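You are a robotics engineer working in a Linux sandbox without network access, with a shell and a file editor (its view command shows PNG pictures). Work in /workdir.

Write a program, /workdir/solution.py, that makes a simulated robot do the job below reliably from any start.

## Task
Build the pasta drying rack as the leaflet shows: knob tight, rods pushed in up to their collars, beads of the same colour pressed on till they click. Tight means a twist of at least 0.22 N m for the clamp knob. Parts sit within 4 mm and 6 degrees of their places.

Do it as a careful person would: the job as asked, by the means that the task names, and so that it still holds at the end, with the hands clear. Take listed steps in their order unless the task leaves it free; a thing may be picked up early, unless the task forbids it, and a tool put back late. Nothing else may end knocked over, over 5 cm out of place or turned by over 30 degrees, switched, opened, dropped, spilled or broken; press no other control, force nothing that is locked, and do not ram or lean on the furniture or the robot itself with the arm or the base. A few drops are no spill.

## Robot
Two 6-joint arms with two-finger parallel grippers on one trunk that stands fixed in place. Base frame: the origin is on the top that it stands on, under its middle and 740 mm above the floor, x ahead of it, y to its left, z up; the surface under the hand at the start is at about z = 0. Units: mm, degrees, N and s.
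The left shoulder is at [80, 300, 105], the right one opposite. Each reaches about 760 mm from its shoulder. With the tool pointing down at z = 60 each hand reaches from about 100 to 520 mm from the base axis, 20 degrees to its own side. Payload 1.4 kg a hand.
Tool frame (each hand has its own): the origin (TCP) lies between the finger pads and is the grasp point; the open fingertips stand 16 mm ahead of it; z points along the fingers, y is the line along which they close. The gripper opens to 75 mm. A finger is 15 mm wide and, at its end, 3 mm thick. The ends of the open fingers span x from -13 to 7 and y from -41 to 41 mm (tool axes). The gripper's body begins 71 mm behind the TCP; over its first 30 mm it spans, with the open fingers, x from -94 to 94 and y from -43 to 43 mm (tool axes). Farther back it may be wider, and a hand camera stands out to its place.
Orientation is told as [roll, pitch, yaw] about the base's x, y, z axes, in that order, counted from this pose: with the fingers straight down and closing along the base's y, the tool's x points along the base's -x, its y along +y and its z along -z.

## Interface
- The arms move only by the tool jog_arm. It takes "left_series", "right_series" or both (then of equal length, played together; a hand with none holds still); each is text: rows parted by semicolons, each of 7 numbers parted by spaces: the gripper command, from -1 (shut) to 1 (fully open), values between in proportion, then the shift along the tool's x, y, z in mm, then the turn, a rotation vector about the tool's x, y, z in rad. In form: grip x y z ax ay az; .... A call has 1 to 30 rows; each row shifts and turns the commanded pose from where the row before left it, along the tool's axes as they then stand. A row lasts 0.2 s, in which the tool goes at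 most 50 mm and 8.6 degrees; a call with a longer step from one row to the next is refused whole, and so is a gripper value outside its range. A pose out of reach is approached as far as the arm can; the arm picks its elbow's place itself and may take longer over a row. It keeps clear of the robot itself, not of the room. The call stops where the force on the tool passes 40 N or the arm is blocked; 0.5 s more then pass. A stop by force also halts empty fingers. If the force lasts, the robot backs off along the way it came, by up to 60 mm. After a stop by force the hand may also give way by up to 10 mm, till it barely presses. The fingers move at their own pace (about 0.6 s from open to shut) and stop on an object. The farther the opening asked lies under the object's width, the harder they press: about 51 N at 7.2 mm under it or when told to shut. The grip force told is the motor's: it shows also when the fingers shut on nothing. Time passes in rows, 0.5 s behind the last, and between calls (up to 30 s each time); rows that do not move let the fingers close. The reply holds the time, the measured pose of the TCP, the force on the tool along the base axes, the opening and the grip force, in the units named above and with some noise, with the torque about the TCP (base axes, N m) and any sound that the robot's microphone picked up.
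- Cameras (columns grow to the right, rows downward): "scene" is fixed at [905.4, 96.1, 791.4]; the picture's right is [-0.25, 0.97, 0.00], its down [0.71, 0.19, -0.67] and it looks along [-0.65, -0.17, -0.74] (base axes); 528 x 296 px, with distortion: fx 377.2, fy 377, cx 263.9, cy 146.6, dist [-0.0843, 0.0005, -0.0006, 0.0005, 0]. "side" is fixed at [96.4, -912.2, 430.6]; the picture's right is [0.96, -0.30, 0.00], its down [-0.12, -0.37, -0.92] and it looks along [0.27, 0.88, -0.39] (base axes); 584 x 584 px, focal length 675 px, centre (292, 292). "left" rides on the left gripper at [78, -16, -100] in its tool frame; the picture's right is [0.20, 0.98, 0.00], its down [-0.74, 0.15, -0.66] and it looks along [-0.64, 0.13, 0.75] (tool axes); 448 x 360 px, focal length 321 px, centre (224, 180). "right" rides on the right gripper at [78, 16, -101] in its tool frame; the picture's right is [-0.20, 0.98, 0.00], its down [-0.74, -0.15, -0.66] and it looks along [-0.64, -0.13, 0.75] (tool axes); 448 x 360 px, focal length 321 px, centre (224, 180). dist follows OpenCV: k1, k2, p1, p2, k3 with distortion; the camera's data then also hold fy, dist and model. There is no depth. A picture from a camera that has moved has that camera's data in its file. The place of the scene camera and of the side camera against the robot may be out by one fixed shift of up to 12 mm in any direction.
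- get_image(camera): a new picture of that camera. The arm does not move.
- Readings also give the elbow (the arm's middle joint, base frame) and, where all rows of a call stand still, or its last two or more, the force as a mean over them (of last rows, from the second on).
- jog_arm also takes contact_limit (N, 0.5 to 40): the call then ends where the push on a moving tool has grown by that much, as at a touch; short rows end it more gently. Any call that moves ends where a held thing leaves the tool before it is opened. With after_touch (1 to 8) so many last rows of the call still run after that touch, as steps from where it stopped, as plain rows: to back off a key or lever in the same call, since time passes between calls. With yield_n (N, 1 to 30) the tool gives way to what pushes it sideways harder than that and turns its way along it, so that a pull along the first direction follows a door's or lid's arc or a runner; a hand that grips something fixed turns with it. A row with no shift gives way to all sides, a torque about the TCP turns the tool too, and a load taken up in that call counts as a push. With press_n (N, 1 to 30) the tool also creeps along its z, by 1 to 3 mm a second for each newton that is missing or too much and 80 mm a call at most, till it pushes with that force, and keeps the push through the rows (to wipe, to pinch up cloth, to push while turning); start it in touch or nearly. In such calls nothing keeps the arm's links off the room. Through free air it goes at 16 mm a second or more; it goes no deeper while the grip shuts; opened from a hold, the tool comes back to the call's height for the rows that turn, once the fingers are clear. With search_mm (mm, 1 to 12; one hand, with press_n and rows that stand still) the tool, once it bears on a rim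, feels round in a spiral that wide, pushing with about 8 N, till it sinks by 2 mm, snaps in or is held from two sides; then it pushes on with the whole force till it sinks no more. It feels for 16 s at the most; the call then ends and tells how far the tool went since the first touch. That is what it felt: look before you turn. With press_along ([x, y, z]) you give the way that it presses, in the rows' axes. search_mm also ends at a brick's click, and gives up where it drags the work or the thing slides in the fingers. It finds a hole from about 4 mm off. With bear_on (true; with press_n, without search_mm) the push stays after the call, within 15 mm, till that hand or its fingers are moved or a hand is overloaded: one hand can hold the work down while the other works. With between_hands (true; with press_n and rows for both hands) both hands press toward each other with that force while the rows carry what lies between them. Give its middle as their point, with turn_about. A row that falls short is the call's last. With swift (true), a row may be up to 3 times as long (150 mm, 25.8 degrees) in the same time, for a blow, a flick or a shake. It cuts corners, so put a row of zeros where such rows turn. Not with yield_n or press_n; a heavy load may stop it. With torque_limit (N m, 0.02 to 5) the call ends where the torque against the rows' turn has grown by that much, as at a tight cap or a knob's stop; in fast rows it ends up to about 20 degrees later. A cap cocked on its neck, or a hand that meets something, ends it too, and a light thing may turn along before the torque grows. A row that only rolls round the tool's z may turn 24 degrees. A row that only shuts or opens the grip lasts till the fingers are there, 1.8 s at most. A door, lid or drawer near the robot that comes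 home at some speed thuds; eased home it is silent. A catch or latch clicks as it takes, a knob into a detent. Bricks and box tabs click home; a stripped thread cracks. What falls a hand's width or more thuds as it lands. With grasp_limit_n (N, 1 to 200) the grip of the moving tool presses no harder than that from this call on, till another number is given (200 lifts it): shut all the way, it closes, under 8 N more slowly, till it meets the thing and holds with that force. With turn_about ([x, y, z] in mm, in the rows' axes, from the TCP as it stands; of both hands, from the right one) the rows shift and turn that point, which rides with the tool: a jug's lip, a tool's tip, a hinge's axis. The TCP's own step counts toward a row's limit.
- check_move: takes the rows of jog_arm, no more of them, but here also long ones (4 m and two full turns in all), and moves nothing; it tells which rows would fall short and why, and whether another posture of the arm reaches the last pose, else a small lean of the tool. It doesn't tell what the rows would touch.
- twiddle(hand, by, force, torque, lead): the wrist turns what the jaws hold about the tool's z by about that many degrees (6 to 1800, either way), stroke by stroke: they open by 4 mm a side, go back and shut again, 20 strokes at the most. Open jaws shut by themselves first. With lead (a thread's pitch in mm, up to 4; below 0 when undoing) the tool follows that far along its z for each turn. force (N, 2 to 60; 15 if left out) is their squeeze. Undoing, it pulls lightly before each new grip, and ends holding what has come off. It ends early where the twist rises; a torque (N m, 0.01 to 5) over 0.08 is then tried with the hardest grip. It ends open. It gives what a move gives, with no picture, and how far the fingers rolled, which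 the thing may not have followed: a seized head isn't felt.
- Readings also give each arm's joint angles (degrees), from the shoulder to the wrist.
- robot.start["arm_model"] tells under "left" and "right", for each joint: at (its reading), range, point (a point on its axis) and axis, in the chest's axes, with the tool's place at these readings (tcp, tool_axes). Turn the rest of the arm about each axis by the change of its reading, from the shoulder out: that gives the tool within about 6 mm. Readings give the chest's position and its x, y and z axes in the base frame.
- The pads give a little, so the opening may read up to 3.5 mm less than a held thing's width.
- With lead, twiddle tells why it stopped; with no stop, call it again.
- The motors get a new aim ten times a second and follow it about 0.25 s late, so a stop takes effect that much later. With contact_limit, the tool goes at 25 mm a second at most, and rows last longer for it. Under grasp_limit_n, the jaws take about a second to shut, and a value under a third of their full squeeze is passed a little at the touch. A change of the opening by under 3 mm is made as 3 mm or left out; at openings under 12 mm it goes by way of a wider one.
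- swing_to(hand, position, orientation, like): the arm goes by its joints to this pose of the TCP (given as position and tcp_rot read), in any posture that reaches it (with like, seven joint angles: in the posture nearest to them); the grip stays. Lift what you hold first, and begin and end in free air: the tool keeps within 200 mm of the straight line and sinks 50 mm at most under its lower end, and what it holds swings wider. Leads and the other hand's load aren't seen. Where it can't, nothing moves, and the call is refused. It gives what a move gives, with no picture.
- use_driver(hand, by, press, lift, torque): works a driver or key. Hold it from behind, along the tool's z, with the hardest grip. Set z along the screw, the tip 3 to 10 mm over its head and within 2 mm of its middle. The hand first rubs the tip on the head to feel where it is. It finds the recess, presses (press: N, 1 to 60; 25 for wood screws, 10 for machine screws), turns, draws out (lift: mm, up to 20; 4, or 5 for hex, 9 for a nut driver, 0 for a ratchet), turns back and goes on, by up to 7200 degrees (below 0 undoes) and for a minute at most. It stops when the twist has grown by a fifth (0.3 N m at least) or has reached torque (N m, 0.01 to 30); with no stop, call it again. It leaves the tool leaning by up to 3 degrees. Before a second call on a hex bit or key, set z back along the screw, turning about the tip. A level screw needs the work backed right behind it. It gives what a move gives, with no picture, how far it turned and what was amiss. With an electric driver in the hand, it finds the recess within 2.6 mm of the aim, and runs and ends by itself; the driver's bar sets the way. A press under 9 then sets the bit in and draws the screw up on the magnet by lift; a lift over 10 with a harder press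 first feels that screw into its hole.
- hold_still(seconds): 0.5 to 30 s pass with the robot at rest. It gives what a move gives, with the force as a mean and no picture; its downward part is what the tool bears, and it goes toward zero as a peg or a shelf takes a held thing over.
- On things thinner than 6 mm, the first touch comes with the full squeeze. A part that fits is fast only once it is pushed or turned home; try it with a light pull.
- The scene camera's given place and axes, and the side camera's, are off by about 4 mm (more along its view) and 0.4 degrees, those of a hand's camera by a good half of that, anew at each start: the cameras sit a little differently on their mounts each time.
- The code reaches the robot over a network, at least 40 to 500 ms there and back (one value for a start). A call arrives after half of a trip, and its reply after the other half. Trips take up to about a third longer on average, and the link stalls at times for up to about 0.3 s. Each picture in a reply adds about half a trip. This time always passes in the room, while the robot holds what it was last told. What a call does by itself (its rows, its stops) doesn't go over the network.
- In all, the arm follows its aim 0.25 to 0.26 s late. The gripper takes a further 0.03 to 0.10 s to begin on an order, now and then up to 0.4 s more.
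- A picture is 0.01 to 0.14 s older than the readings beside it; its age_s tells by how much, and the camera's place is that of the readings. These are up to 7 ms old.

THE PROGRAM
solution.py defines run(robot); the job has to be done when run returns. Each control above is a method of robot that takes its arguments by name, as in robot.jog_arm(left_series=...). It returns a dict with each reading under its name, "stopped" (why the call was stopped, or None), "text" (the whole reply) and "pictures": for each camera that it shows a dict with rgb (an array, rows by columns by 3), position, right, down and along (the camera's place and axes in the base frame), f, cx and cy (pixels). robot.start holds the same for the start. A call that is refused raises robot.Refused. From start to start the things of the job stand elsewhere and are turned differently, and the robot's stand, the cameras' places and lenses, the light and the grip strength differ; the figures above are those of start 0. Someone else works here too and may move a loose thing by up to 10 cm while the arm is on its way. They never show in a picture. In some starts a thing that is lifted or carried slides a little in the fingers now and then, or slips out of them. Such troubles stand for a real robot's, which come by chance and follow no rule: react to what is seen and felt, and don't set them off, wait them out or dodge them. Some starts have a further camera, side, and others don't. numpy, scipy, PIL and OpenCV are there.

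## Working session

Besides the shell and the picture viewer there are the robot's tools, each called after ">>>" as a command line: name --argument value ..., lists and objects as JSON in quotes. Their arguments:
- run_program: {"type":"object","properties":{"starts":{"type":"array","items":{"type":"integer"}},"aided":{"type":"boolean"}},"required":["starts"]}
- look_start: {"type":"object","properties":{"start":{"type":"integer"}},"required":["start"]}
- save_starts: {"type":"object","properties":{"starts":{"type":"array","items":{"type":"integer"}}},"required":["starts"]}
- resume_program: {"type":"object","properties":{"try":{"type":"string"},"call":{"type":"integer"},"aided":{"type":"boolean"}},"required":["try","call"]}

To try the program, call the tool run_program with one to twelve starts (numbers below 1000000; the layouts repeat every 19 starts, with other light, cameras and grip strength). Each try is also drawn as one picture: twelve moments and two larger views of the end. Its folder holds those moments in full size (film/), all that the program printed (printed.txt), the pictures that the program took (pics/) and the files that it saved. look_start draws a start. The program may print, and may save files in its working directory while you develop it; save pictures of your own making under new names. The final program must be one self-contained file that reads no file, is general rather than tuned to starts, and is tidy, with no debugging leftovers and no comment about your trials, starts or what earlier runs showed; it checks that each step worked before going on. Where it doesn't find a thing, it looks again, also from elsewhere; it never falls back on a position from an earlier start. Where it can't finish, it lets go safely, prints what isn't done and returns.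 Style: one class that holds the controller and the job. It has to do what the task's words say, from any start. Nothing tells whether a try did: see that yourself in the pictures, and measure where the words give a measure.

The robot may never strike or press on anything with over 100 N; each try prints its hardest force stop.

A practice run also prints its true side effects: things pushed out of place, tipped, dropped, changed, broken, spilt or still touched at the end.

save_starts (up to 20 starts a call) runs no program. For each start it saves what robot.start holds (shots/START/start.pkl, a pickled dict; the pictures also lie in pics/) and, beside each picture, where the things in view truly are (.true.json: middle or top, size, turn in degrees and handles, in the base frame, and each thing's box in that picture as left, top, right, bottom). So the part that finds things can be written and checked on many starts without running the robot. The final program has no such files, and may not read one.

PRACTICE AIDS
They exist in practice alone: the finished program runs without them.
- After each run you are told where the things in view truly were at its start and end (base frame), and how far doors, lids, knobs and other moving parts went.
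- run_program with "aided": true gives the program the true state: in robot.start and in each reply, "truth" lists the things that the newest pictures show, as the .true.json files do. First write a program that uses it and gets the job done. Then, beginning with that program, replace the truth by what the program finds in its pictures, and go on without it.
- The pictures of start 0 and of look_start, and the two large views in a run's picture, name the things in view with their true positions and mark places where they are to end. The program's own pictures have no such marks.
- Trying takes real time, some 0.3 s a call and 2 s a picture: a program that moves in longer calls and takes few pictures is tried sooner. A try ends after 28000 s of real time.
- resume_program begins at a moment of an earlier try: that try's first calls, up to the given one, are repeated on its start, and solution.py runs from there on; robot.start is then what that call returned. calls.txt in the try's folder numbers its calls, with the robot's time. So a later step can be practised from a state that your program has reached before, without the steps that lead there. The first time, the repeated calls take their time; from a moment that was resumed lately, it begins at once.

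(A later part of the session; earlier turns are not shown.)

```bash
cd /workdir && cat src/a_geom.py src/b_vision.py
```

```text
"""Builds the pasta drying rack: post, beam, disc, knob, four rods and four beads."""
import re
from functools import lru_cache
from itertools import compress, groupby, islice, product
from types import SimpleNamespace

import cv2
import numpy as np
from scipy.linalg import block_diag
from scipy.sparse.csgraph import dijkstra
from scipy.spatial import ConvexHull
from scipy.spatial.transform import Rotation

X, Y, Z = np.eye(3)
TOOL_DOWN = np.diag([-1.0, 1.0, -1.0])
PAINTS = ("any", "tray", "wood", "brown", "dark", "paper", "red", "yellow", "green", "blue")


def need(condition, complaint):
    """Ends the present attempt at a step unless the condition holds."""
    if not condition:
        raise RuntimeError(complaint)


# ---------------------------------------------------------------- poses (4 x 4, mm)

def unit(v):
    v = np.asarray(v, float)
    return v / np.maximum(np.linalg.norm(v, axis=-1, keepdims=True), 1e-12)


def rot(vector):
    """Rotation matrix of a rotation vector in radians."""
    return cv2.Rodrigues(np.asarray(vector, float))[0]


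def spin(axis, degrees):
    return rot(unit(axis) * np.radians(degrees))


def rotvec(R):
    if R.trace() < -0.9:
        return Rotation.from_matrix(R).as_rotvec()
    skew = np.array([R[2, 1] - R[1, 2], R[0, 2] - R[2, 0], R[1, 0] - R[0, 1]])
    return unit(skew) * np.arctan2(np.sqrt(skew @ skew), R.trace() - 1)


def angle(a, b):
    return np.degrees(np.arccos(np.clip(unit(a) @ unit(b), -1, 1)))


def wrap(degrees, period=360.0):
    return (degrees + period / 2) % period - period / 2


def align(a, b):
    """The least rotation that takes direction a to direction b."""
    return spin(np.cross(a, b), angle(a, b))


def pose(p=(0, 0, 0), R=None):
    T = np.eye(4)
    T[:3, 3] = p
    if R is not None:
        T[:3, :3] = R
    return T


def flat(x, y, z, yaw):
    return pose((x, y, z), spin(Z, yaw))


def yaw_of(T):
    return np.degrees(np.arctan2(T[1, 0], T[0, 0]))


def inv(T):
    return pose(-T[:3, :3].T @ T[:3, 3], T[:3, :3].T)


def apply(T, points):
    return np.asarray(points, float) @ T[:3, :3].T + T[:3, 3]


def nudge(T, step):
    """T shifted and turned along its own axes."""
    return T @ pose(step[:3], rot(step[3:]))


def offset(A, B):
    """The step for which nudge(A, step) is B."""
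    D = inv(A) @ B
    return np.r_[D[:3, 3], rotvec(D[:3, :3])]


def adjoint(T):
    """Turns a small step along T's own axes into the same motion told in the base frame."""
    A = block_diag(T[:3, :3], T[:3, :3])
    A[:3, 3:] = np.cross(T[:3, 3], T[:3, :3].T).T
    return A


def doubt(shift, turn):
    """Covariance of a step from its standard deviations in mm and in degrees."""
    return np.diag(np.r_[np.ones(3) * shift, np.radians(np.ones(3) * turn)] ** 2)


def level_doubt(T, shift, turn):
    """The same for a thing at T, with the deviations told along the base frame's axes."""
    axes = adjoint(pose(R=T[:3, :3].T))
    return axes @ doubt(shift, turn) @ axes.T


def surprise(step, spread):
    return step @ np.linalg.solve(spread, step)


def size_of(step):
    """A step's length in mm and its turn in degrees."""
    return np.array([np.linalg.norm(step[:3]), np.degrees(np.linalg.norm(step[3:]))])


def shifted(T, v):
    return pose(v) @ T


def turned(T, R, pivot):
    """T turned by R about a point of the base frame."""
    return pose(pivot - R @ pivot, R) @ T


def slid(T, goal):
    """T slid and turned on its level till it is nearest to the goal."""
    return pose((*goal[:2, 3], T[2, 3]), rot(rotvec(goal[:3, :3] @ T[:3, :3].T) * Z) @ T[:3, :3])


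def blend(A, B, share):
    step = rotvec(A[:3, :3].T @ B[:3, :3]) * share
    return pose(A[:3, 3] + share * (B[:3, 3] - A[:3, 3]), A[:3, :3] @ rot(step))


def heading(yaw, lean, roll=0.0):
    """Tool axes with the fingers leaning from straight down toward the compass direction yaw."""
    return spin(Z, yaw) @ spin(Y, -lean) @ spin(X, roll) @ TOOL_DOWN


# ---------------------------------------------------------------- shapes

def new_shape(paint="any", guard=0.0, leeway=0.3, bored=False):
    """Convex solids (as planes) with a cloud of their surface points, sharp edges and round surfaces.

    Two shapes that both have a guard must stay that much farther apart. The true edges may be off by the leeway.
    A bored shape has a blind bore at its -y end."""
    return SimpleNamespace(solids=[], cloud=np.zeros((0, 3)), centre=np.zeros(3), radius=0.0, guard=guard, leeway=leeway,
                           bored=bored, paint=PAINTS.index(paint), edges=np.zeros((0, 18)), rounds=np.zeros((0, 10)))


def add_solid(shape, corners, spacing=5.0):
    hull = ConvexHull(corners)
    shape.solids.append(np.unique(hull.equations.round(4), axis=0))
    points = [hull.points[hull.vertices]]
    for face, corner in product(range(len(hull.simplices)), range(3)):
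        if hull.equations[face, :3] @ hull.equations[hull.neighbors[face, corner], :3] < 0.9999:
            a, b = hull.points[np.delete(hull.simplices[face], corner)]
            points.append(np.linspace(a, b, int(np.linalg.norm(b - a) / spacing) + 2))
    points = np.vstack(points)
    shape.cloud = np.vstack([shape.cloud, points[np.unique(points // (0.7 * spacing), axis=0, return_index=True)[1]]])
    shape.low, shape.high = shape.cloud.min(0), shape.cloud.max(0)
    shape.centre, shape.radius = (shape.low + shape.high) / 2, np.linalg.norm(shape.high - shape.low) / 2


def add_edge_points(shape, paint, *columns, soft=False, bevel=0.0):
    """Columns: point, tangent, the normals of the two faces, the side on which the paint lies.

    A soft edge shows only where it is the silhouette. bevel is the radius to which the edge is rounded."""
    rows = np.hstack(np.broadcast_arrays(*columns))
    shape.edges = np.vstack([shape.edges, np.c_[rows, np.tile((PAINTS.index(paint), soft, bevel), (len(rows), 1))]])


def add_edge(shape, paint, a, b, face_a, face_b, inward, bevel=0.0):
    a, b = np.asarray(a, float), np.asarray(b, float)
    length = np.linalg.norm(b - a)
    end = min(1.5 / length, 0.2)
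    points = a + np.linspace(end, 1 - end, int(np.clip(length / 2, 3, 36)))[:, None] * (b - a)
    add_edge_points(shape, paint, points, unit(b - a), face_a, face_b, inward, bevel=bevel)


def add_outline(shape, paint, corners, normal, inside=True):
    """A mark or a hole on a flat face; the paint lies inside or outside of it."""
    corners = np.asarray(corners, float)
    for a, b in zip(corners, np.roll(corners, -1, axis=0)):
        across = unit(np.cross(normal, b - a))
        across *= np.sign(across @ (corners.mean(0) - a)) * (1 if inside else -1)
        add_edge(shape, paint, a, b, normal, normal, across)


def add_box(shape, paint, low, high, bevel=0.0, bottom=True):
    ends = np.array([low, high], float)
    add_solid(shape, grid(*ends.T))
    for k in range(3):
        i, j = (k + 1) % 3, (k + 2) % 3
        for si, sj in ((0, 0), (0, 1), (1, 0), (1, 1)):
            a, b = ends.copy()
            a[i] = b[i] = ends[si, i]
            a[j] = b[j] = ends[sj, j]
            faces = np.eye(3)[i] * (2 * si - 1), np.eye(3)[j] * (2 * sj - 1)
            if bottom or max(a[2], b[2]) > ends[0, 2]:
                add_edge(shape, paint, a, b, *faces, -faces[0] - faces[1], bevel)


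def ring(axis, count):
    u = unit(np.cross(axis, X if abs(axis[0]) < 0.9 else Y))
    turn = np.linspace(0, 2 * np.pi, count, endpoint=False)[:, None]
    return np.cos(turn) * u + np.sin(turn) * np.cross(axis, u)


def add_circle(shape, paint, centre, axis, radius, inside=True):
    """A round mark or hole on a flat face whose normal is the axis."""
    out = ring(axis, int(np.clip(4 * radius, 14, 48)))
    add_edge_points(shape, paint, centre + radius * out, np.cross(axis, out), axis, axis, -out if inside else out)


def add_lathe(shape, paint, axis, profile, rims=(), soft=()):
    """A convex turned body from (place on the axis, radius) pairs; rims lists its sharp corners, soft its round ones."""
    profile = np.asarray(profile, float)
    add_solid(shape, np.vstack([z * axis + r * ring(axis, 12) for z, r in profile]))
    steps = np.diff(profile, axis=0)
    normals = np.vstack([(0, -1), unit(np.c_[steps[:, 0], -steps[:, 1]]), (0, 1)])
    for start, step, normal in zip(profile, steps, normals[1:]):
        count = int(np.clip(np.hypot(*step) / 1.5, 1, 40))
        for z, r in start + (np.arange(count)[:, None] + 0.5) / count * step:
            shape.rounds = np.vstack([shape.rounds, np.r_[z * axis, axis, r, normal, PAINTS.index(paint)]])
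    for i in (*rims, *soft):
        z, r = profile[i]
        out = ring(axis, int(np.clip(4 * r, 14, 60)))
        faces = [nr * out + nz * axis for nr, nz in normals[i:i + 2]]
        add_edge_points(shape, paint, z * axis + r * out, np.cross(axis, out), *faces, -faces[0] - faces[1],
                        soft=i in soft)


def grid(xs, ys, zs):
    return np.stack(np.meshgrid(xs, ys, zs, indexing="ij"), -1).reshape(-1, 3).astype(float)


def rectangle(half_x, half_y, z):
    return grid([-half_x, half_x], [-half_y, half_y], z)[[0, 1, 3, 2]]


def visible_edges(shape, eye):
    """Points on the edges that face the eye, the directions out of their paint, and the paints."""
    E = shape.edges
    sight = unit(eye - E[:, :3])
    across = np.cross(E[:, 3:6], sight)
    across *= -np.sign((across * E[:, 12:15]).sum(1, keepdims=True) + 1e-9)
    marks = (E[:, 6:9] == E[:, 9:12]).all(1)
    facing = np.array([(sight * E[:, 6:9]).sum(1), (sight * E[:, 9:12]).sum(1)])
    keep = np.where(E[:, 16], facing.prod(0) < 0, facing.max(0) > np.where(marks, 0.3, 0.1))
    keep &= np.linalg.norm(across, axis=1) > 0.15
    corner = E[:, 6:9] + E[:, 9:12]
    points = E[:, :3] + E[:, 17:] * (unit(np.where(facing.prod(0)[:, None] < 0, across, corner)) - corner)
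    rows = [np.c_[points[keep], unit(across[keep]), E[keep, 15]]]
    S = shape.rounds
    sight, axis = eye - S[:, :3], S[:, 3:6]
    height = (sight * axis).sum(1)
    side = sight - height[:, None] * axis
    cosine = (S[:, 6] - S[:, 8] * height / S[:, 7]) / np.maximum(np.linalg.norm(side, axis=1), 1e-6)
    keep = np.abs(cosine) < 0.97
    S, axis, side, cosine = S[keep], axis[keep], unit(side[keep]), cosine[keep, None]
    for sign in (1, -1):
        out = cosine * side + sign * np.sqrt(1 - cosine ** 2) * np.cross(axis, side)
        rows.append(np.c_[S[:, :3] + S[:, 6:7] * out, S[:, 7:8] * out + S[:, 8:9] * axis, S[:, 9]])
    rows = np.vstack(rows)
    return rows[:, :3], rows[:, 3:6], rows[:, 6].astype(int)


def hidden(eye, points, blockers):
    """Which points lie behind one of the blockers, given as (shape, pose, margin)."""
    result = np.zeros(len(points), bool)
    for shape, T, margin in blockers:
        start, rays = apply(inv(T), eye), (points - eye) @ T[:3, :3]
        share = np.clip(rays @ (shape.centre - start) / (rays * rays).sum(1), 0, 1)[:, None]
        if not (np.linalg.norm(start + share * rays - shape.centre, axis=1) < shape.radius + 2).any():
            continue
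        for planes in shape.solids:
            height = planes[:, :3] @ start + planes[:, 3] - margin
            slope = rays @ planes[:, :3].T
            slope[np.abs(slope) < 1e-9] = 1e-9
            cross = -height / slope
            enter = np.maximum(np.where(slope < 0, cross, 0).max(1), 0)
            leave = np.minimum(np.where(slope > 0, cross, 1).min(1), 1)
            result |= enter < leave
    return result


def gap_between(first, second, limit):
    """About how far two bodies, given as (shape, pose), are apart, as far as that is under the limit."""
    centres = [apply(T, shape.centre) for shape, T in (first, second)]
    if np.linalg.norm(centres[0] - centres[1]) > first[0].radius + second[0].radius + limit:
        return limit
    for (shape, T), (other, U) in ((first, second), (second, first)):
        points = apply(inv(T) @ U, other.cloud)
        points = points[((points > shape.low - max(limit, 0)) & (points < shape.high + max(limit, 0))).all(1)]
        if len(points):
            limit = min(limit, *((points @ planes[:, :3].T + planes[:, 3]).max(1).min() for planes in shape.solids))
    return limit


# ---------------------------------------------------------------- pictures

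def project(view, points):
    local = apply(inv(view.T), points)
    depth = np.maximum(local[..., 2:], 1e-3)
    return local[..., :2] / depth * view.f + view.centre


def in_frame(view, pixels, border=2):
    height, width = view.rgb.shape[:2]
    return ((pixels >= border) & (pixels <= (width - 1 - border, height - 1 - border))).all(-1)


def sample(image, pixels):
    """Interpolated values of an image at an array of pixel places."""
    places = np.clip(pixels, -9, 9999).astype(np.float32).reshape(-1, 1, 2)
    parts = [cv2.remap(image, places[i:i + 30000], None, cv2.INTER_LINEAR, borderMode=cv2.BORDER_REPLICATE)
             for i in range(0, len(places), 30000)]
    values = np.concatenate(parts) if parts else np.zeros(0, np.float32)
    return values.reshape(pixels.shape[:-1] + image.shape[2:])


def ramp(value, low, high):
    return np.clip((value - low) / (high - low), 0, 1)


def paint_maps(rgb):
    """For each paint, how well each pixel agrees with it (0 to 1)."""
    smooth = cv2.GaussianBlur(rgb.astype(np.float32), (0, 0), 0.8)
    level = np.log(smooth + 6)
    warm, gold = level[..., 0] - level[..., 1], level[..., 1] - level[..., 2]
    bright = smooth.max(2)
    washed = ramp(bright, 235, 252)
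    maps = {
        "any": np.ones_like(warm),
        "tray": ramp(warm - 0.1 * gold, 0.02, -0.06) * ramp(warm, -0.36, -0.26) * ramp(gold, 0.2, 0.32)
        * ramp(gold, 1.15, 0.95),
        "wood": ramp(gold + 0.25 * washed, 0.5, 0.6) * ramp(gold - 1.5 * warm, 0.05, 0.17) * ramp(bright, 35, 60)
        * ramp(warm + 0.2 * washed, 0.14, 0.22) * ramp(gold - 2 * warm - 0.15 * washed, 0.5, 0.35),
        "brown": ramp(warm, 0.32, 0.42) * ramp(gold - 0.75 * warm, -0.1, 0.1),
        "dark": ramp(bright, 150, 90) * ramp(warm, -0.04, 0.04) * ramp(warm, 0.34, 0.24) * ramp(gold, 0.62, 0.48),
        "paper": ramp(bright, 70, 110) * ramp(warm, -0.06, 0.0) * ramp(warm + gold, 0.62, 0.48) * ramp(gold, 0.0, 0.08),
        "red": ramp(warm, 0.35, 0.55) * ramp(gold - 0.75 * warm, 0.1, -0.05),
        "yellow": ramp(gold - 2 * warm, 0.35, 0.55) * ramp(warm, -0.06, 0.02) * ramp(gold, 0.55, 0.7)
        * ramp(bright, 50, 90),
        "green": ramp(warm - 0.5 * gold, -0.44, -0.6) * ramp(warm, -0.08, -0.18),
        "blue": ramp(gold + warm, 0.2, -0.05),
    }
    return np.stack([maps[name] for name in PAINTS], -1).astype(np.float32)


def new_view(picture):
    """A picture without its lens's distortion, with the camera's given pose and the paint maps."""
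    rgb, centre = np.asarray(picture["rgb"]), np.array([picture["cx"], picture["cy"]]) - 0.5
    if picture.get("dist") is not None:
        lens = np.array([[picture["f"], 0, centre[0]], [0, picture["f"], centre[1]], [0, 0, 1]])
        rgb = cv2.undistort(rgb, lens, np.asarray(picture["dist"], float))
    axes = Rotation.from_matrix(np.array([picture["right"], picture["down"], picture["along"]]).T).as_matrix()
    smooth = cv2.GaussianBlur(rgb.astype(np.float32), (0, 0), 0.6)
    return SimpleNamespace(T=pose(picture["position"], axes), f=picture["f"], centre=centre, rgb=rgb, smooth=smooth,
                           coarse=np.log(cv2.GaussianBlur(smooth, (0, 0), 1.0) + 30), paints=paint_maps(rgb))


def patched(shots):
    """One picture from (picture, bodies) pairs of a fixed camera, each pixel from where the bodies are farthest."""
    view, rooms = new_view(shots[0][0]), []
    for _, bodies in shots:
        free = np.ones(view.rgb.shape[:2], np.uint8)
        for shape, T in bodies:
            corners = np.clip(project(view, apply(T, shape.cloud)), -5000, 5000).astype(np.int32)
            cv2.fillConvexPoly(free, cv2.convexHull(corners), 0)
        rooms.append(cv2.distanceTransform(free, cv2.DIST_L2, 3) - cv2.distanceTransform(1 - free, cv2.DIST_L2, 3))
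    choice = np.argmax(rooms, axis=0)[None, ..., None]
    return dict(shots[0][0], rgb=np.take_along_axis(np.array([shot[0]["rgb"] for shot in shots]), choice, 0)[0])


def paint_at(view, pixels, paints):
    """Agreement of the pixels (one row of them for each entry of paints) with those paints."""
    height, width = view.rgb.shape[:2]
    column = np.clip(np.rint(pixels[..., 0]), 0, width - 1).astype(int)
    row = np.clip(np.rint(pixels[..., 1]), 0, height - 1).astype(int)
    return view.paints[row, column, paints.reshape((-1,) + (1,) * (pixels.ndim - 2))]


def outline(view, shape, T, blockers):
    """The shape's edge points that the view should show; borders are those at which their paint ends."""
    eye = view.T[:3, 3]
    points, outs, paints = visible_edges(shape, apply(inv(T), eye))
    world = apply(T, points)
    pixels = project(view, world)
    keep = in_frame(view, pixels, 4) & ((world - eye) @ view.T[:3, 2] > 20)
    keep[keep] = ~hidden(eye, world[keep], [(shape, T, -0.55), *blockers])
    world, outs = world[keep], outs[keep] @ T[:3, :3].T
    beyond = 2 * (world + 2 * outs) - eye
    alike = [(shape, T, 0), *(body for body in blockers if body[0].paint == shape.paint)]
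    borders = (paints[keep] > 0) & ((paints[keep] != shape.paint) | ~hidden(eye, beyond, alike))
    return SimpleNamespace(points=points[keep], pixels=pixels[keep], normals=unit((outs @ view.T[:3, :3])[:, :2]),
                           outs=outs, paints=paints[keep], borders=borders, share=keep.sum() / max(len(keep), 1))


def edge_profiles(view, edges, reach):
    """For the places along each edge point's normal: their worth with and nearly without the paint, and offsets."""
    steps = np.arange(-reach - 2, reach + 3)
    line = edges.pixels[:, None] + steps[:, None] * edges.normals[:, None]
    along = edges.normals[:, None, ::-1] * (1.2, -1.2)
    colour = sum(sample(view.smooth, line + k * along) for k in (-1, 0, 1)) / 3
    slope = np.linalg.norm(colour[:, 2:] - colour[:, :-2], axis=2)
    before, middle, after = slope[:, :-2], slope[:, 1:-1], slope[:, 2:]
    peak = (middle >= before) & (middle > after)
    places = steps[2:-2] + np.where(peak, 0.5 * (after - before) / np.maximum(2 * middle - before - after, 1e-3), 0)
    contrast = middle / (colour[:, 2:-2].mean(2) + 30)
    own = paint_at(view, line[:, 2:-2] - 2 * edges.normals[:, None], edges.paints)
    own *= 1 - edges.borders[:, None] * paint_at(view, line[:, 2:-2] + 2.5 * edges.normals[:, None], edges.paints)
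    strength = peak * ramp(contrast, 0.05, 0.2) * in_frame(view, line[:, 2:-2])
    return strength * (0.35 + 0.65 * own), strength * (0.75 + 0.25 * own), places


def edge_slopes(view, T, edges):
    """How far each edge point moves along its normal, in pixels, for a nudge of the shape."""
    in_view = inv(view.T) @ T
    local = apply(in_view, edges.points)
    n, depth = edges.normals, local[:, 2:]
    push = np.c_[n, -(n * local[:, :2]).sum(1, keepdims=True) / depth] * view.f / depth @ in_view[:3, :3]
    return np.c_[push, np.cross(edges.points, push)]


def fit_edges(view, shape, start, expected, spread, blockers, reach=8):
    """Fits a shape to the picture's edges, from start on, held to expected by the covariance spread."""
    T, firmness = start, np.linalg.inv(spread + np.diag([1e-4] * 3 + [1e-8] * 3))
    for reach in (reach, max(reach // 2, 3), 3, 2):
        edges = outline(view, shape, T, blockers)
        if len(edges.points) < 10:
            return None
        worth, strength, places = edge_profiles(view, edges, reach + 1)
        slopes, pull = edge_slopes(view, T, edges), offset(T, expected)
        rows, step = np.arange(len(worth)), np.zeros(6)
        for width in np.geomspace(reach * 0.6, max(reach * 0.2, 0.6), 5):
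            miss = places - (slopes @ step)[:, None]
            votes = worth / (1 + (miss / width) ** 2) ** 2
            best = votes.argmax(1)
            weight = votes[rows, best] / (0.6 + width) ** 2
            information = slopes.T @ (slopes * weight[:, None])
            step = np.linalg.solve(information + firmness, slopes.T @ (weight * places[rows, best]) + firmness @ pull)
        T = nudge(T, step)
    leeway = max(shape.leeway * view.f / np.linalg.norm(apply(T, shape.centre) - view.T[:3, 3]), 1.3)
    support = (strength * np.exp(-(miss / leeway) ** 2)).max(1)
    colours = paint_at(view, edges.pixels - 2 * edges.normals, edges.paints)[edges.paints >= PAINTS.index("red")]
    return SimpleNamespace(T=T, information=information, match=support.mean(), count=len(support), edges=edges,
                           support=support, colours=colours)


def best_fit(view, shape, starts, expected, spread, blockers, reach):
    fits = [fit_edges(view, shape, start, expected, spread, blockers, reach) for start in starts]
    return max(filter(None, fits), key=lambda fit: fit.match * fit.count ** 0.3, default=None)


def bore_vote(view, shape, T, blockers):
    """Up to 1 where a view shows a shape's dark bore to be at the end at which T has it, down to -1 where at the other."""
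    facing = unit(apply(inv(T), view.T[:3, 3]))[1]
    rings = np.array([2 * ring(Y, 12), 6.3 * ring(Y, 12)])
    points = apply(T, np.array([rings + (np.sign(facing) * shape.high[1] + slip) * Y for slip in np.linspace(-1.2, 1.2, 5)]))
    pixels = project(view, points)
    if not shape.bored or not in_frame(view, pixels).all() or hidden(view.T[:3, 3], points[2, 1], blockers).any():
        return 0
    bright = sample(view.smooth, pixels).max(-1) + 10
    dark = np.log(np.percentile(bright[:, 1], 20, axis=1) / bright[:, 0].mean(1)).max()
    return -np.sign(facing) * ramp(abs(facing), 0.2, 0.5) * np.clip((dark - 0.2 * abs(facing)) / 0.15, -1, 1)


def sight_doubt(view, fit):
    """How wrong a fit's distance may be, since blur and rounded edges change a thing's size in the picture."""
    sight = apply(inv(fit.T), view.T[:3, 3]) - fit.edges.points.mean(0)
    sight = np.r_[sight * 0.6 / np.ptp(fit.edges.pixels, axis=0).mean(), 0, 0, 0]
    return np.outer(sight, sight)


def border_score(view, inner, outer, paints):
    """For points just inside and outside of a border: how well the picture shows the paint ending there."""
    inner, outer = project(view, inner), project(view, outer)
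    seen = in_frame(view, inner) & in_frame(view, outer)
    contrast = ramp(np.linalg.norm(sample(view.coarse, inner) - sample(view.coarse, outer), axis=-1), 0.08, 0.3)
    return (seen * (0.3 * contrast + 0.7 * (paint_at(view, inner, paints) - paint_at(view, outer, paints)))).sum(0)


def border_points(view, shape, T, count):
    """Some points on a shape's borders, whether in the picture or not, their ways outward and their paints."""
    wide = SimpleNamespace(T=pose(view.T[:3, 3], align(Z, T[:3, 3] - view.T[:3, 3])), f=0.1, centre=view.centre,
                           rgb=view.rgb)
    edges = outline(wide, shape, T, [])
    rows = np.flatnonzero(edges.borders)
    if len(rows):
        shares = np.cumsum(np.bincount(edges.paints[rows])[edges.paints[rows]] ** -0.6)
        rows = rows[np.searchsorted(shares, np.linspace(0, shares[-1], count))]
    return apply(T, edges.points[rows]), edges.outs[rows], edges.paints[rows]


def search_places(view, shape, rests, centre, reach, step, count=5):
    """The likeliest poses of a shape that lies as one of the rests, shifted to within reach of centre."""
    cells = int(np.ceil(reach / 80))
    middles = (np.arange(cells) - (cells - 1) / 2) * 2 * reach / cells
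    shifts, found = grid(*[np.arange(-reach / cells, reach / cells + 1, step)] * 2, 0), []
    for middle, rest in product(grid(centre[0] + middles, centre[1] + middles, 0), rests):
        points, outs, paints = border_points(view, shape, shifted(rest, middle), 60)
        points, outs = points[:, None] + shifts, 0.7 * step * outs[:, None]
        score = border_score(view, points - outs, points + outs, paints) / 60
        found.append((score.max(), shifted(rest, middle + shifts[score.argmax()])))
    return sorted(found, key=lambda entry: -entry[0])[:count]


def search_tilt(views, bodies):
    """The turn of a camera, the same in all of its views, by which they agree best with the known bodies."""
    turns = Rotation.from_rotvec(np.radians(grid(*[np.arange(-9, 9.1, 0.75)] * 2, np.arange(-7.5, 8, 1.5))))
    score = 0
    for view, (shape, T) in product(views, bodies):
        points, outs, paints = border_points(view, shape, T, 50)
        ends = [np.einsum("kji,nj->nki", turns.as_matrix(), apply(inv(view.T), points + side * outs))
                for side in (-6, 6)]
        score = score + border_score(view, *(apply(view.T, end) for end in ends), paints)
    return turns[score.argmax()].as_matrix()
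```

```bash
cd /workdir && cat src/c_parts.py src/d_arm.py
```

```text
# ---------------------------------------------------------------- the parts (sizes in mm)

HANDS = ("left", "right")
HOLES = {"red": -88.0, "yellow": -42.0, "green": 42.0, "blue": 88.0}
BASE_TOP, TRAY_TOP, HOLDER_TOP = 30.0, 16.0, 8.0
TRAY_POCKET = (80.0, 85.0, 4.0)
POST_FOOT, POST_SHOULDER, POST_NECK, POST_TOP = 22.0, 130.5, 155.3, 181.0
BEAM_HALF = np.array([108.0, 15.0, 13.0])
DISC_TOP, KNOB_TOP = 12.0, 30.0
ROD_TIP, COLLAR_FACE = 120.0, -15.0
ARM_GUARD = 12.0


def base_shape():
    shape = new_shape("wood")
    add_box(shape, "wood", (-95, -75, 3), (95, 75, BASE_TOP))
    add_outline(shape, "wood", rectangle(14.2, 9.2, BASE_TOP), Z, inside=False)
    return shape


def tray_shape():
    shape = new_shape("tray")
    add_box(shape, "tray", (-120, -120, 0), (120, 120, TRAY_TOP))
    return shape


def holder_shape():
    shape = new_shape("tray")
    add_box(shape, "tray", (-100, -140, 0), (100, 140, HOLDER_TOP))
    for y in (-75, 75):
        add_box(shape, "tray", (-95, y - 4.8, HOLDER_TOP), (95, y + 4.8, 24), bottom=False)
    return shape


def leaflet_shape():
    """The leaning sheet and its stand; the origin is the middle of the sheet's foot."""
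    shape = new_shape("paper")
    sheet = np.array([(0, -210, 2), (0, 210, 2), (111, 210, 265), (111, -210, 265)], float)
    add_solid(shape, np.vstack([sheet, grid(193, [-210, 210], 0)]), 10)
    add_outline(shape, "paper", sheet, unit((-265, 0, 111)))
    return shape


def post_shape():
    shape = new_shape("brown")
    add_box(shape, "brown", (-13.4, -9, 0), (13.4, 9, POST_FOOT))
    add_box(shape, "brown", (-17.55, -13.05, POST_FOOT), (17.55, 13.05, POST_SHOULDER), 1.7)
    add_box(shape, "brown", (-12.7, -8.1, POST_SHOULDER), (12.7, 8.1, POST_NECK), 1, bottom=False)
    add_lathe(shape, "any", Z, [(POST_NECK, 3.5), (POST_TOP - 0.7, 3.5), (POST_TOP, 2.9)], [2])
    return shape


def beam_shape():
    """x runs from the red hole to the blue one; the rings are on the -y side."""
    shape = new_shape("wood")
    side, top = BEAM_HALF[1:]
    add_box(shape, "wood", -BEAM_HALF, BEAM_HALF, 1)
    add_outline(shape, "wood", rectangle(13.2, 8.2, top), Z, inside=False)
    for colour, x in HOLES.items():
        add_outline(shape, colour, [(x - 11, -12, top), (x + 11, -12, top), (x, 12, top)], Z)
        add_circle(shape, colour, np.array([x, -side, 0]), -Y, 11)
        add_circle(shape, "any", np.array([x, -side, 0]), -Y, 5.2)
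        add_circle(shape, "wood", np.array([x, side, 0]), Y, 5.2, inside=False)
    return shape


def disc_shape():
    shape = new_shape("brown")
    add_lathe(shape, "brown", Z, [(0, 18.2), (DISC_TOP, 18.2)], [0, 1])
    add_circle(shape, "brown", DISC_TOP * Z, Z, 4.3, inside=False)
    return shape


def knob_shape():
    shape = new_shape("dark", leeway=0.9)
    add_lathe(shape, "dark", Z, [(0, 9.7), (16, 9.7)], [0])
    add_lathe(shape, "dark", Z, [(16, 14.9), (17.5, 16.2), (KNOB_TOP - 2, 16.2), (KNOB_TOP, 14.2)], soft=range(4))
    return shape


def rod_shape(colour):
    """y runs from the head to the tip."""
    shape = new_shape("wood")
    add_lathe(shape, "wood", Y, [(107.9, 3.7), (ROD_TIP - 1, 3.7), (ROD_TIP, 2.9)], [2])
    add_lathe(shape, "wood", Y, [(COLLAR_FACE, 5), (107.9, 5)], [1])
    add_lathe(shape, "wood", Y, [(-97.7, 5), (-23, 5)])
    add_lathe(shape, colour, Y, [(-23, 9.2), (COLLAR_FACE, 9.2)], [0, 1])
    add_lathe(shape, colour, Y, [(-118.7, 6.3), (-113.1, 10.65), (-103.5, 10.65), (-97.7, 6)], soft=range(4))
    return shape


def bead_shape(colour):
    shape = new_shape(colour, bored=True)
    add_lathe(shape, colour, Y, [(-10.6, 8.2), (-7.3, 10.65), (6.2, 10.65), (10.5, 7.3)], [0], [1, 2, 3])
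    add_circle(shape, colour, -10.6 * Y, -Y, 4.1, inside=False)
    return shape


@lru_cache(maxsize=None)
def hand_shape(gap, camera=True):
    """The gripper in its tool frame."""
    shape = new_shape(guard=ARM_GUARD)
    levels = [(16, -5, 6.4, 2.6), (13, -10, 6.5, 3), (-13, -28, 7.4, 6.8), (-30, -40, 8, 13.2), (-48, -76, 9, 20),
              (-49, -94, 11, 22), (-62, -94, 11, 22)]
    for side in (1, -1):
        for part in (levels[:3], levels[2:4], levels[3:5], levels[5:]):
            add_solid(shape, np.vstack([grid([x0, x1], [side * gap / 2, side * (gap / 2 + thick)], z)
                                        for z, x0, x1, thick in part]))
    add_solid(shape, grid([-90, 8], [-45, 45], [-85, -56]), 8)
    add_solid(shape, np.vstack([(-44, 0, z) + 33 * ring(Z, 8) for z in (-85, -190)]), 10)
    if camera:
        add_solid(shape, grid([62, 96], [-33, 33], [-118, -84]), 8)
        add_solid(shape, np.vstack([grid(62, [-22, 22], [-118, -100]), grid(-14, [-10, 10], [-150, -130])]), 10)
    return shape


def finger_outline():
    """The open fingers as their own camera sees them."""
    shape = new_shape()
    for side in (1, -1):
        points = np.array([(6.3, 40.1, 15.1), (7.3, 44.3, -13.1), (8.3, 54.5, -40), (-10.5, 37.9, 12),
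                           (-39.8, 37.9, -30), (6.3, 37.9, 15.1)]) * (1, side, 1)
        for a, b, inward in ((0, 1, -side * Y), (1, 2, -side * Y), (3, 4, side * Y), (5, 0, -Z)):
            add_edge(shape, "any", points[a], points[b], X, X, inward)
    return shape


def tube_shape(a, b, radius, guard=0.0):
    shape = new_shape(guard=guard)
    ball = np.vstack([ring(Z, 8), np.eye(3), -np.eye(3), unit(grid(*[[-1, 1]] * 3))]) * radius
    add_solid(shape, np.vstack([a + ball, b + ball]), 15)
    return shape


POINT = tube_shape(np.zeros(3), np.zeros(3), 1)
PLAY = doubt(0.4, (0.2, 0.2, 1))


def new_rest(height, turns=(0,), twins=(), tilt=(0, 0, 0), give=(0.3, 0.1), level=None):
    """A way in which a thing may lie: its origin at a height over the ground, tilted by so many degrees.

    A search tries the turns and then the twins, which hardly change the outline. give tells by how many mm and
    degrees it may lie askew, and level the only ground on which it can lie so."""
    return SimpleNamespace(T=pose(height * Z, rot(np.radians(tilt))), turns=turns, twins=twins, give=give, level=level)


RESTS = {
    "tray": [new_rest(0, range(-45, 45, 8), level=0)],
    "holder": [new_rest(0, range(-40, 41, 5), level=0)],
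    "leaflet": [new_rest(0, range(-30, 31, 5), level=0)],
    "base": [new_rest(0, range(-90, 90, 10), level=0)],
    "post": [new_rest(-12, (0, 45, 90, 135), (45, 90, 135), level=TRAY_TOP), new_rest(0, (0, 45, 90, 135), (45, 90, 135)),
             new_rest(12.7, range(0, 360, 6), [180], 90 * X, (2, 2)), new_rest(17.3, range(0, 360, 6), [180], 90 * Y, (2, 2))],
    "beam": [new_rest(13, range(0, 360, 6), [180]), new_rest(18, range(0, 360, 6), [180], give=(4, 4))],
    "disc": [new_rest(0), new_rest(13, range(0, 360, 30), (), 45 * X, (3, 10))],
    "knob": [new_rest(0), new_rest(16.2, range(0, 360, 30), (), 90 * Y), new_rest(KNOB_TOP, tilt=180 * X),
             new_rest(9.2, range(0, 360, 30), (), 70 * Y, (1, 4))],
    "rod": [new_rest(21, range(0, 360, 4), level=HOLDER_TOP), new_rest(8.6, range(0, 360, 4), (), -1.3 * X, (3, 2))],
    "bead": [new_rest(10, twins=range(30, 360, 30)), new_rest(10.8, tilt=90 * X), new_rest(10.5, tilt=-90 * X)],
}


def rests_of(name):
    return RESTS[name.split()[-1]]


def grips(point, yaws, leans, ahead=0.0):
    """Poses of the tool that have a point of the part so far ahead of the TCP."""
    return [pose(point, heading(yaw, lean)) @ pose(-ahead * Z) for yaw in yaws for lean in leans]


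def new_kind(hands, widths, opening, axes, sames, grasps, holds=(), lays=(0,), tilts=(0,), play=PLAY):
    """How a kind of part is handled.

    widths: its size between the jaws along each of its axes; opening: how much wider the jaws open for it;
    axes: those that the jaws square; sames: the turns about the first axis that leave it looking the same;
    grasps: the tool's poses on it for fitting it, best first; holds: further ones, for laying it down anew;
    lays: the numbers of the rests in which it may be laid down; tilts: how far askew it may then be let go;
    play: how loosely it sits once it is fitted."""
    return SimpleNamespace(hands=hands, widths=np.array(widths), opening=opening, axes=axes, grasps=grasps, lays=lays,
                           holds=[*holds, *grasps], tilts=tilts, play=play,
                           sames=[pose(R=spin(axes[0], turn)) for turn in sames])


def kind_of(name):
    return KINDS[name.split()[-1]]


def width_in(name, grasp):
    return np.linalg.norm(kind_of(name).widths * grasp[:3, 1])


def new_seat(parent, place, way, tip, depth, over, stays, probes, force, watch=None, wiggle=0.0):
    """Where a part sits on its parent and the way by which it goes there.

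    Its tip meets the parent a depth before the seat. It is clear of the parent farther off than over, and it stays
    by itself nearer than stays. It goes in by stages, as deep as the probes tell, and home with a force.
    watch: the points of the parent to keep in sight meanwhile, and the camera's distance, direction and lean.
    wiggle: by how many degrees a part that has to be square is turned to and fro where it catches."""
    return SimpleNamespace(parent=parent, local=pose(place), way=way, tip=np.array(tip), depth=depth, over=over,
                           stays=stays, probes=probes, force=force, watch=watch, wiggle=wiggle)


APPROACH, LIFT, HOVER = 50.0, 30.0, 14.0
KNOB_TRAVEL, KNOB_PITCH = 7.0, 1.25
UPSIDE_DOWN = RESTS["knob"][2].T
KINDS = {
    "post": new_kind(HANDS, (34.6, 25.5, 0), 28, (Z, X), (0, 180),
                     grips((0, 0, 116), (0, 90), (25, 32, 40, 18)) + grips((0, 0, 105), (0, 90), (65, 78), 9),
                     lays=(2, 3), play=doubt((0.3, 0.3, 0.2), (0.1, 0.1, 0.5))),
    "beam": new_kind(HANDS, (0, 30, 26), 26, (X, Z), (0,), grips((0, 0, 7), [0], (32, 38, 43, 25)),
                     grips((0, 0, 7), (0, 180), (0, 15))),
    "disc": new_kind(HANDS, (37, 37, 12), 19, (Z,), range(0, 360, 15), grips((-8, 0, 18.8), [0], (30, 38)),
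                     grips((0, 0, 6), [0], (0, 15, 50, 65, 80), 13), tilts=(0, 20, 35)),
    "knob": new_kind(HANDS, (32, 32, 30), 22, (Z,), range(0, 360, 15),
                     grips((-4, 0, 25), [0], (35, 42, 28)) + grips((0, 0, 22.5), [0], (50, 58), 5),
                     [inv(UPSIDE_DOWN) @ hold for hold in grips((0, 0, 7), [0], (45, 38), 14)]
                     + grips((0, 0, 23), [0], (0, 15, 70), 8), lays=(0, 1), tilts=(0, -20, 20)),
    "rod": new_kind(("right",), (10, 0, 10), 30, (Y,), range(0, 360, 10),
                    grips((0, -48, 1), [90], (30, 20, 10, 40, 25, 15, 0)) + grips((0, -46, 0), [90], (30, 20, 10), 11),
                    [hold for y in (-46, 10) for hold in grips((0, y, 0), (90, -90), (0, 20), 11)],
                    lays=(1,), play=doubt((0.3, 1.5, 0.3), 1)),
    "bead": new_kind(("left",), (20.5, 21, 20.5), 20, (Y,), range(0, 360, 10), grips((0, 0.5, 0), [-90], (30, 20, 10, 40), 12.5),
                     grips((0, 0, 0), (90, -90), (0, 20, -15, -25, 45, 60), 12.5), tilts=(0, 20)),
}
STEADYING = [grasp for y in (-80, -66) for grasp in grips((0, y, 1), [90], (30, 20, 40, 10))]
COLOURS = ("blue", "green", "yellow", "red")
SEATS = {
    "post": new_seat("base", (0, 0, 8), -Z, (0, 0, 0), 22, 22, 15, (8, 22), 4, (grid(0, 0, (30, 55)), 230, 70, 15), 3),
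    "beam": new_seat("post", (0, 0, 143), -Z, (0, 0, -13), 25, 51, 40, (8, 25), 5, (grid(0, 0, (150, 175)), 230, 70, 35), 4),
    "disc": new_seat("post", (0, 0, 156), -Z, (0, 0, 0), 25, 25, 19, (8, 25), 4, (grid(0, 0, (165, 190)), 230, 70, 35)),
    "knob": new_seat("post", (0, 0, 168), -Z, (0, 0, 0), 13, 13, 9, (8,), 4, (grid(0, 0, (175, 195)), 230, 70, 35)),
    **{colour + " rod": new_seat("beam", (x, 0, 0), Y, (0, ROD_TIP, 0), 135, 135, 100, (12, 26, 48, 75, 105, 135), 1,
                                 (grid(x, (-55, -90), 0), 290, 40, 32)) for colour, x in HOLES.items()},
    **{colour + " bead": new_seat(colour + " rod", (0, 119, 0), -Y, (0, -11, 0), 12, 25, -9, (10,), 26) for colour in HOLES},
}


# ---------------------------------------------------------------- the arms

OTHER = {"left": "right", "right": "left"}
FULL_GAP = 75.0
SELF_GUARDS = (26.0, 18.5)  # room between a gripper and its own arm: ample, and the least that the robot allows
STIFFNESS = np.radians([80, 80, 80, 10, 10, 10])  # N m for each degree by which a joint trails its command
FRICTION = 0.2  # degrees by which a moving joint trails its command
LINK_MASSES = (1.4, 1.0, 0.45, 0.4, 0.7)
# Joint errors in degrees, by rows: fixed offset, sag for each N m, backlash, and what is new after each move.
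JOINT_ERRORS = np.array([[0, -0.2, 0, 0, 0, 0], [0, 0.05, 0.12, 0.1, 0.1, 0],
                         [-0.12, -0.03, -0.02, -0.02, -0.03, -0.02], [0, 0, 0, 0, 0, 0]])
JOINT_DOUBTS = np.array([[0.8, 0.6, 1.3, 3, 3, 2.5], [0.01, 0.08, 0.15, 0.25, 0.4, 0.01], [0.05] * 6,
                         [0.05, 0.05, 0.06, 0.1, 0.1, 0.1]])


def new_arm(model, chest):
    joints = [i for i, (low, high) in enumerate(model["range"]) if high > low]
    points = np.array(model["point"])[joints] + chest
    tool = pose(np.add(model["tcp"], chest), Rotation.from_matrix(np.array(model["tool_axes"]).T).as_matrix())
    foot = points[0] * (1, 1, 0)
    return SimpleNamespace(
        joints=joints, zero=np.array(model["at"])[joints], limits=np.array(model["range"])[joints].T, points=points,
        axes=unit(np.array(model["axis"])[joints]), tool=tool, foot=foot,
        links=[tube_shape(a, b, radius, ARM_GUARD)
               for a, b, radius in [(foot + 20 * Z, foot + 90 * Z, 48), *zip(points[1:], points[2:], (36, 40, 42))]],
        errors=JOINT_ERRORS.copy(), shift=np.zeros(3), play=np.zeros(6), q=np.array(model["at"])[joints],
        slack=np.zeros(6), sag=np.zeros(6), push=np.zeros(6), grip=1.0, held=None, width=0.0)


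def chain(arm, q):
    """The tool's pose, a point and the axis of each joint, and how each link has moved from the model."""
    T, links = np.eye(4), []
    for point, turn in zip(arm.points, arm.axes * np.radians(q - arm.zero)[:, None]):
        R = rot(turn)
        T = T @ pose(point - R @ point, R)
        links.append(T)
    links = np.array(links)
    points = np.einsum("kij,kj->ki", links[:, :3, :3], arm.points) + links[:, :3, 3]
    return T @ arm.tool, points, np.einsum("kij,kj->ki", links[:, :3, :3], arm.axes), links


def error_factors(arm, q):
    """What the rows of the joint errors are multiplied by in this posture."""
    T, points, axes, _ = chain(arm, q)
    centres = np.vstack([(points[1:3] + points[2:4]) / 2, points[4:], points[5] + 50 * T[:3, 2]])
    weights = np.triu(np.ones((6, 5)), -1) * LINK_MASSES * 9.81e-3
    levers = weights @ centres - weights.sum(1, keepdims=True) * points
    return np.array([np.ones(6), (np.cross(levers, -Z) * axes).sum(1), arm.play, np.ones(6)])


def joint_errors(arm, q):
    return (arm.errors * error_factors(arm, q)).sum(0)


def bearing(arm, point):
    """The compass direction of a point as seen from the arm's foot."""
    return np.degrees(np.arctan2(point[1] - arm.foot[1], point[0] - arm.foot[0]))


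def heading_of(T):
    return yaw_of(T @ pose(R=TOOL_DOWN))


def strain(arm, T):
    """A quick rating of a tool pose: low with level jaws and fingers that point down and away from the arm's foot."""
    if T[2, 2] > 0.3 or abs(T[2, 1]) > 0.8:
        return np.inf
    return 12 * abs(T[2, 1]) + abs(wrap(heading_of(T) - bearing(arm, T[:3, 3]))) / 30


def solve_joints(arm, T, q=None):
    """The joint angles that put the model's tool at T, found from q on; None where there are none."""
    if q is None:
        turn = bearing(arm, apply(T, apply(inv(arm.tool), arm.points[5])))
        roll = wrap(heading_of(T) - turn)
        q = np.array([turn * arm.axes[0, 2], 10, 90, 55, 90, np.clip(roll, -110, 110) * arm.axes[5, 2]])
    for _ in range(30):
        now, points, axes, _ = chain(arm, q)
        miss = np.r_[T[:3, 3] - now[:3, 3], 200 * rotvec(T[:3, :3] @ now[:3, :3].T)]
        if miss @ miss < 1e-3:
            return q
        slopes = np.c_[np.cross(axes, now[:3, 3] - points), 200 * axes]
        step = np.degrees(np.linalg.solve(slopes @ slopes.T + 25 * np.eye(6), slopes @ miss))
        q = q + step * min(1, 25 / np.abs(step).max())
    return None


def joint_room(arm, q):
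    """How many degrees the nearest joint is from its stop."""
    return -np.inf if q is None else min((q - arm.limits[0]).min(), (arm.limits[1] - q).min())


def flex(arm, q, force, twist=(0, 0, 0), point=(0, 0, 0)):
    """By how many degrees the command must lead the joints for the tool to exert a force (N) and a twist (N m)."""
    T, points, axes, _ = chain(arm, q)
    return ((np.cross(apply(T, point) - points, force) / 1000 + twist) * axes).sum(1) / STIFFNESS


def tool_reading(reply, hand):
    turn = Rotation.from_euler("xyz", reply[hand + "_tcp_rot"], degrees=True).as_matrix()
    return pose(reply[hand + "_position"], turn @ TOOL_DOWN)


def paced(poses, pace):
    """Poses along the given ones, at most pace mm apart (a degree counts as 6 mm), starting and ending gently."""
    steps = [offset(a, b) for a, b in zip(poses, poses[1:])]
    marks = np.r_[0, np.cumsum([max(*size_of(step) * (1, 6), 1e-6) for step in steps])]
    count = 1
    while True:
        lengths = np.minimum(np.minimum(np.arange(count) + 1, count - np.arange(count)) / 3, 1)
        if lengths.sum() * pace >= marks[-1]:
            break
        count += 1
    places = np.interp(np.cumsum(lengths) / lengths.sum() * marks[-1], marks, np.arange(len(poses)))
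    starts = np.minimum(places.astype(int), len(steps) - 1)
    return [blend(poses[i], poses[i + 1], place - i) for i, place in zip(starts, places)]
```

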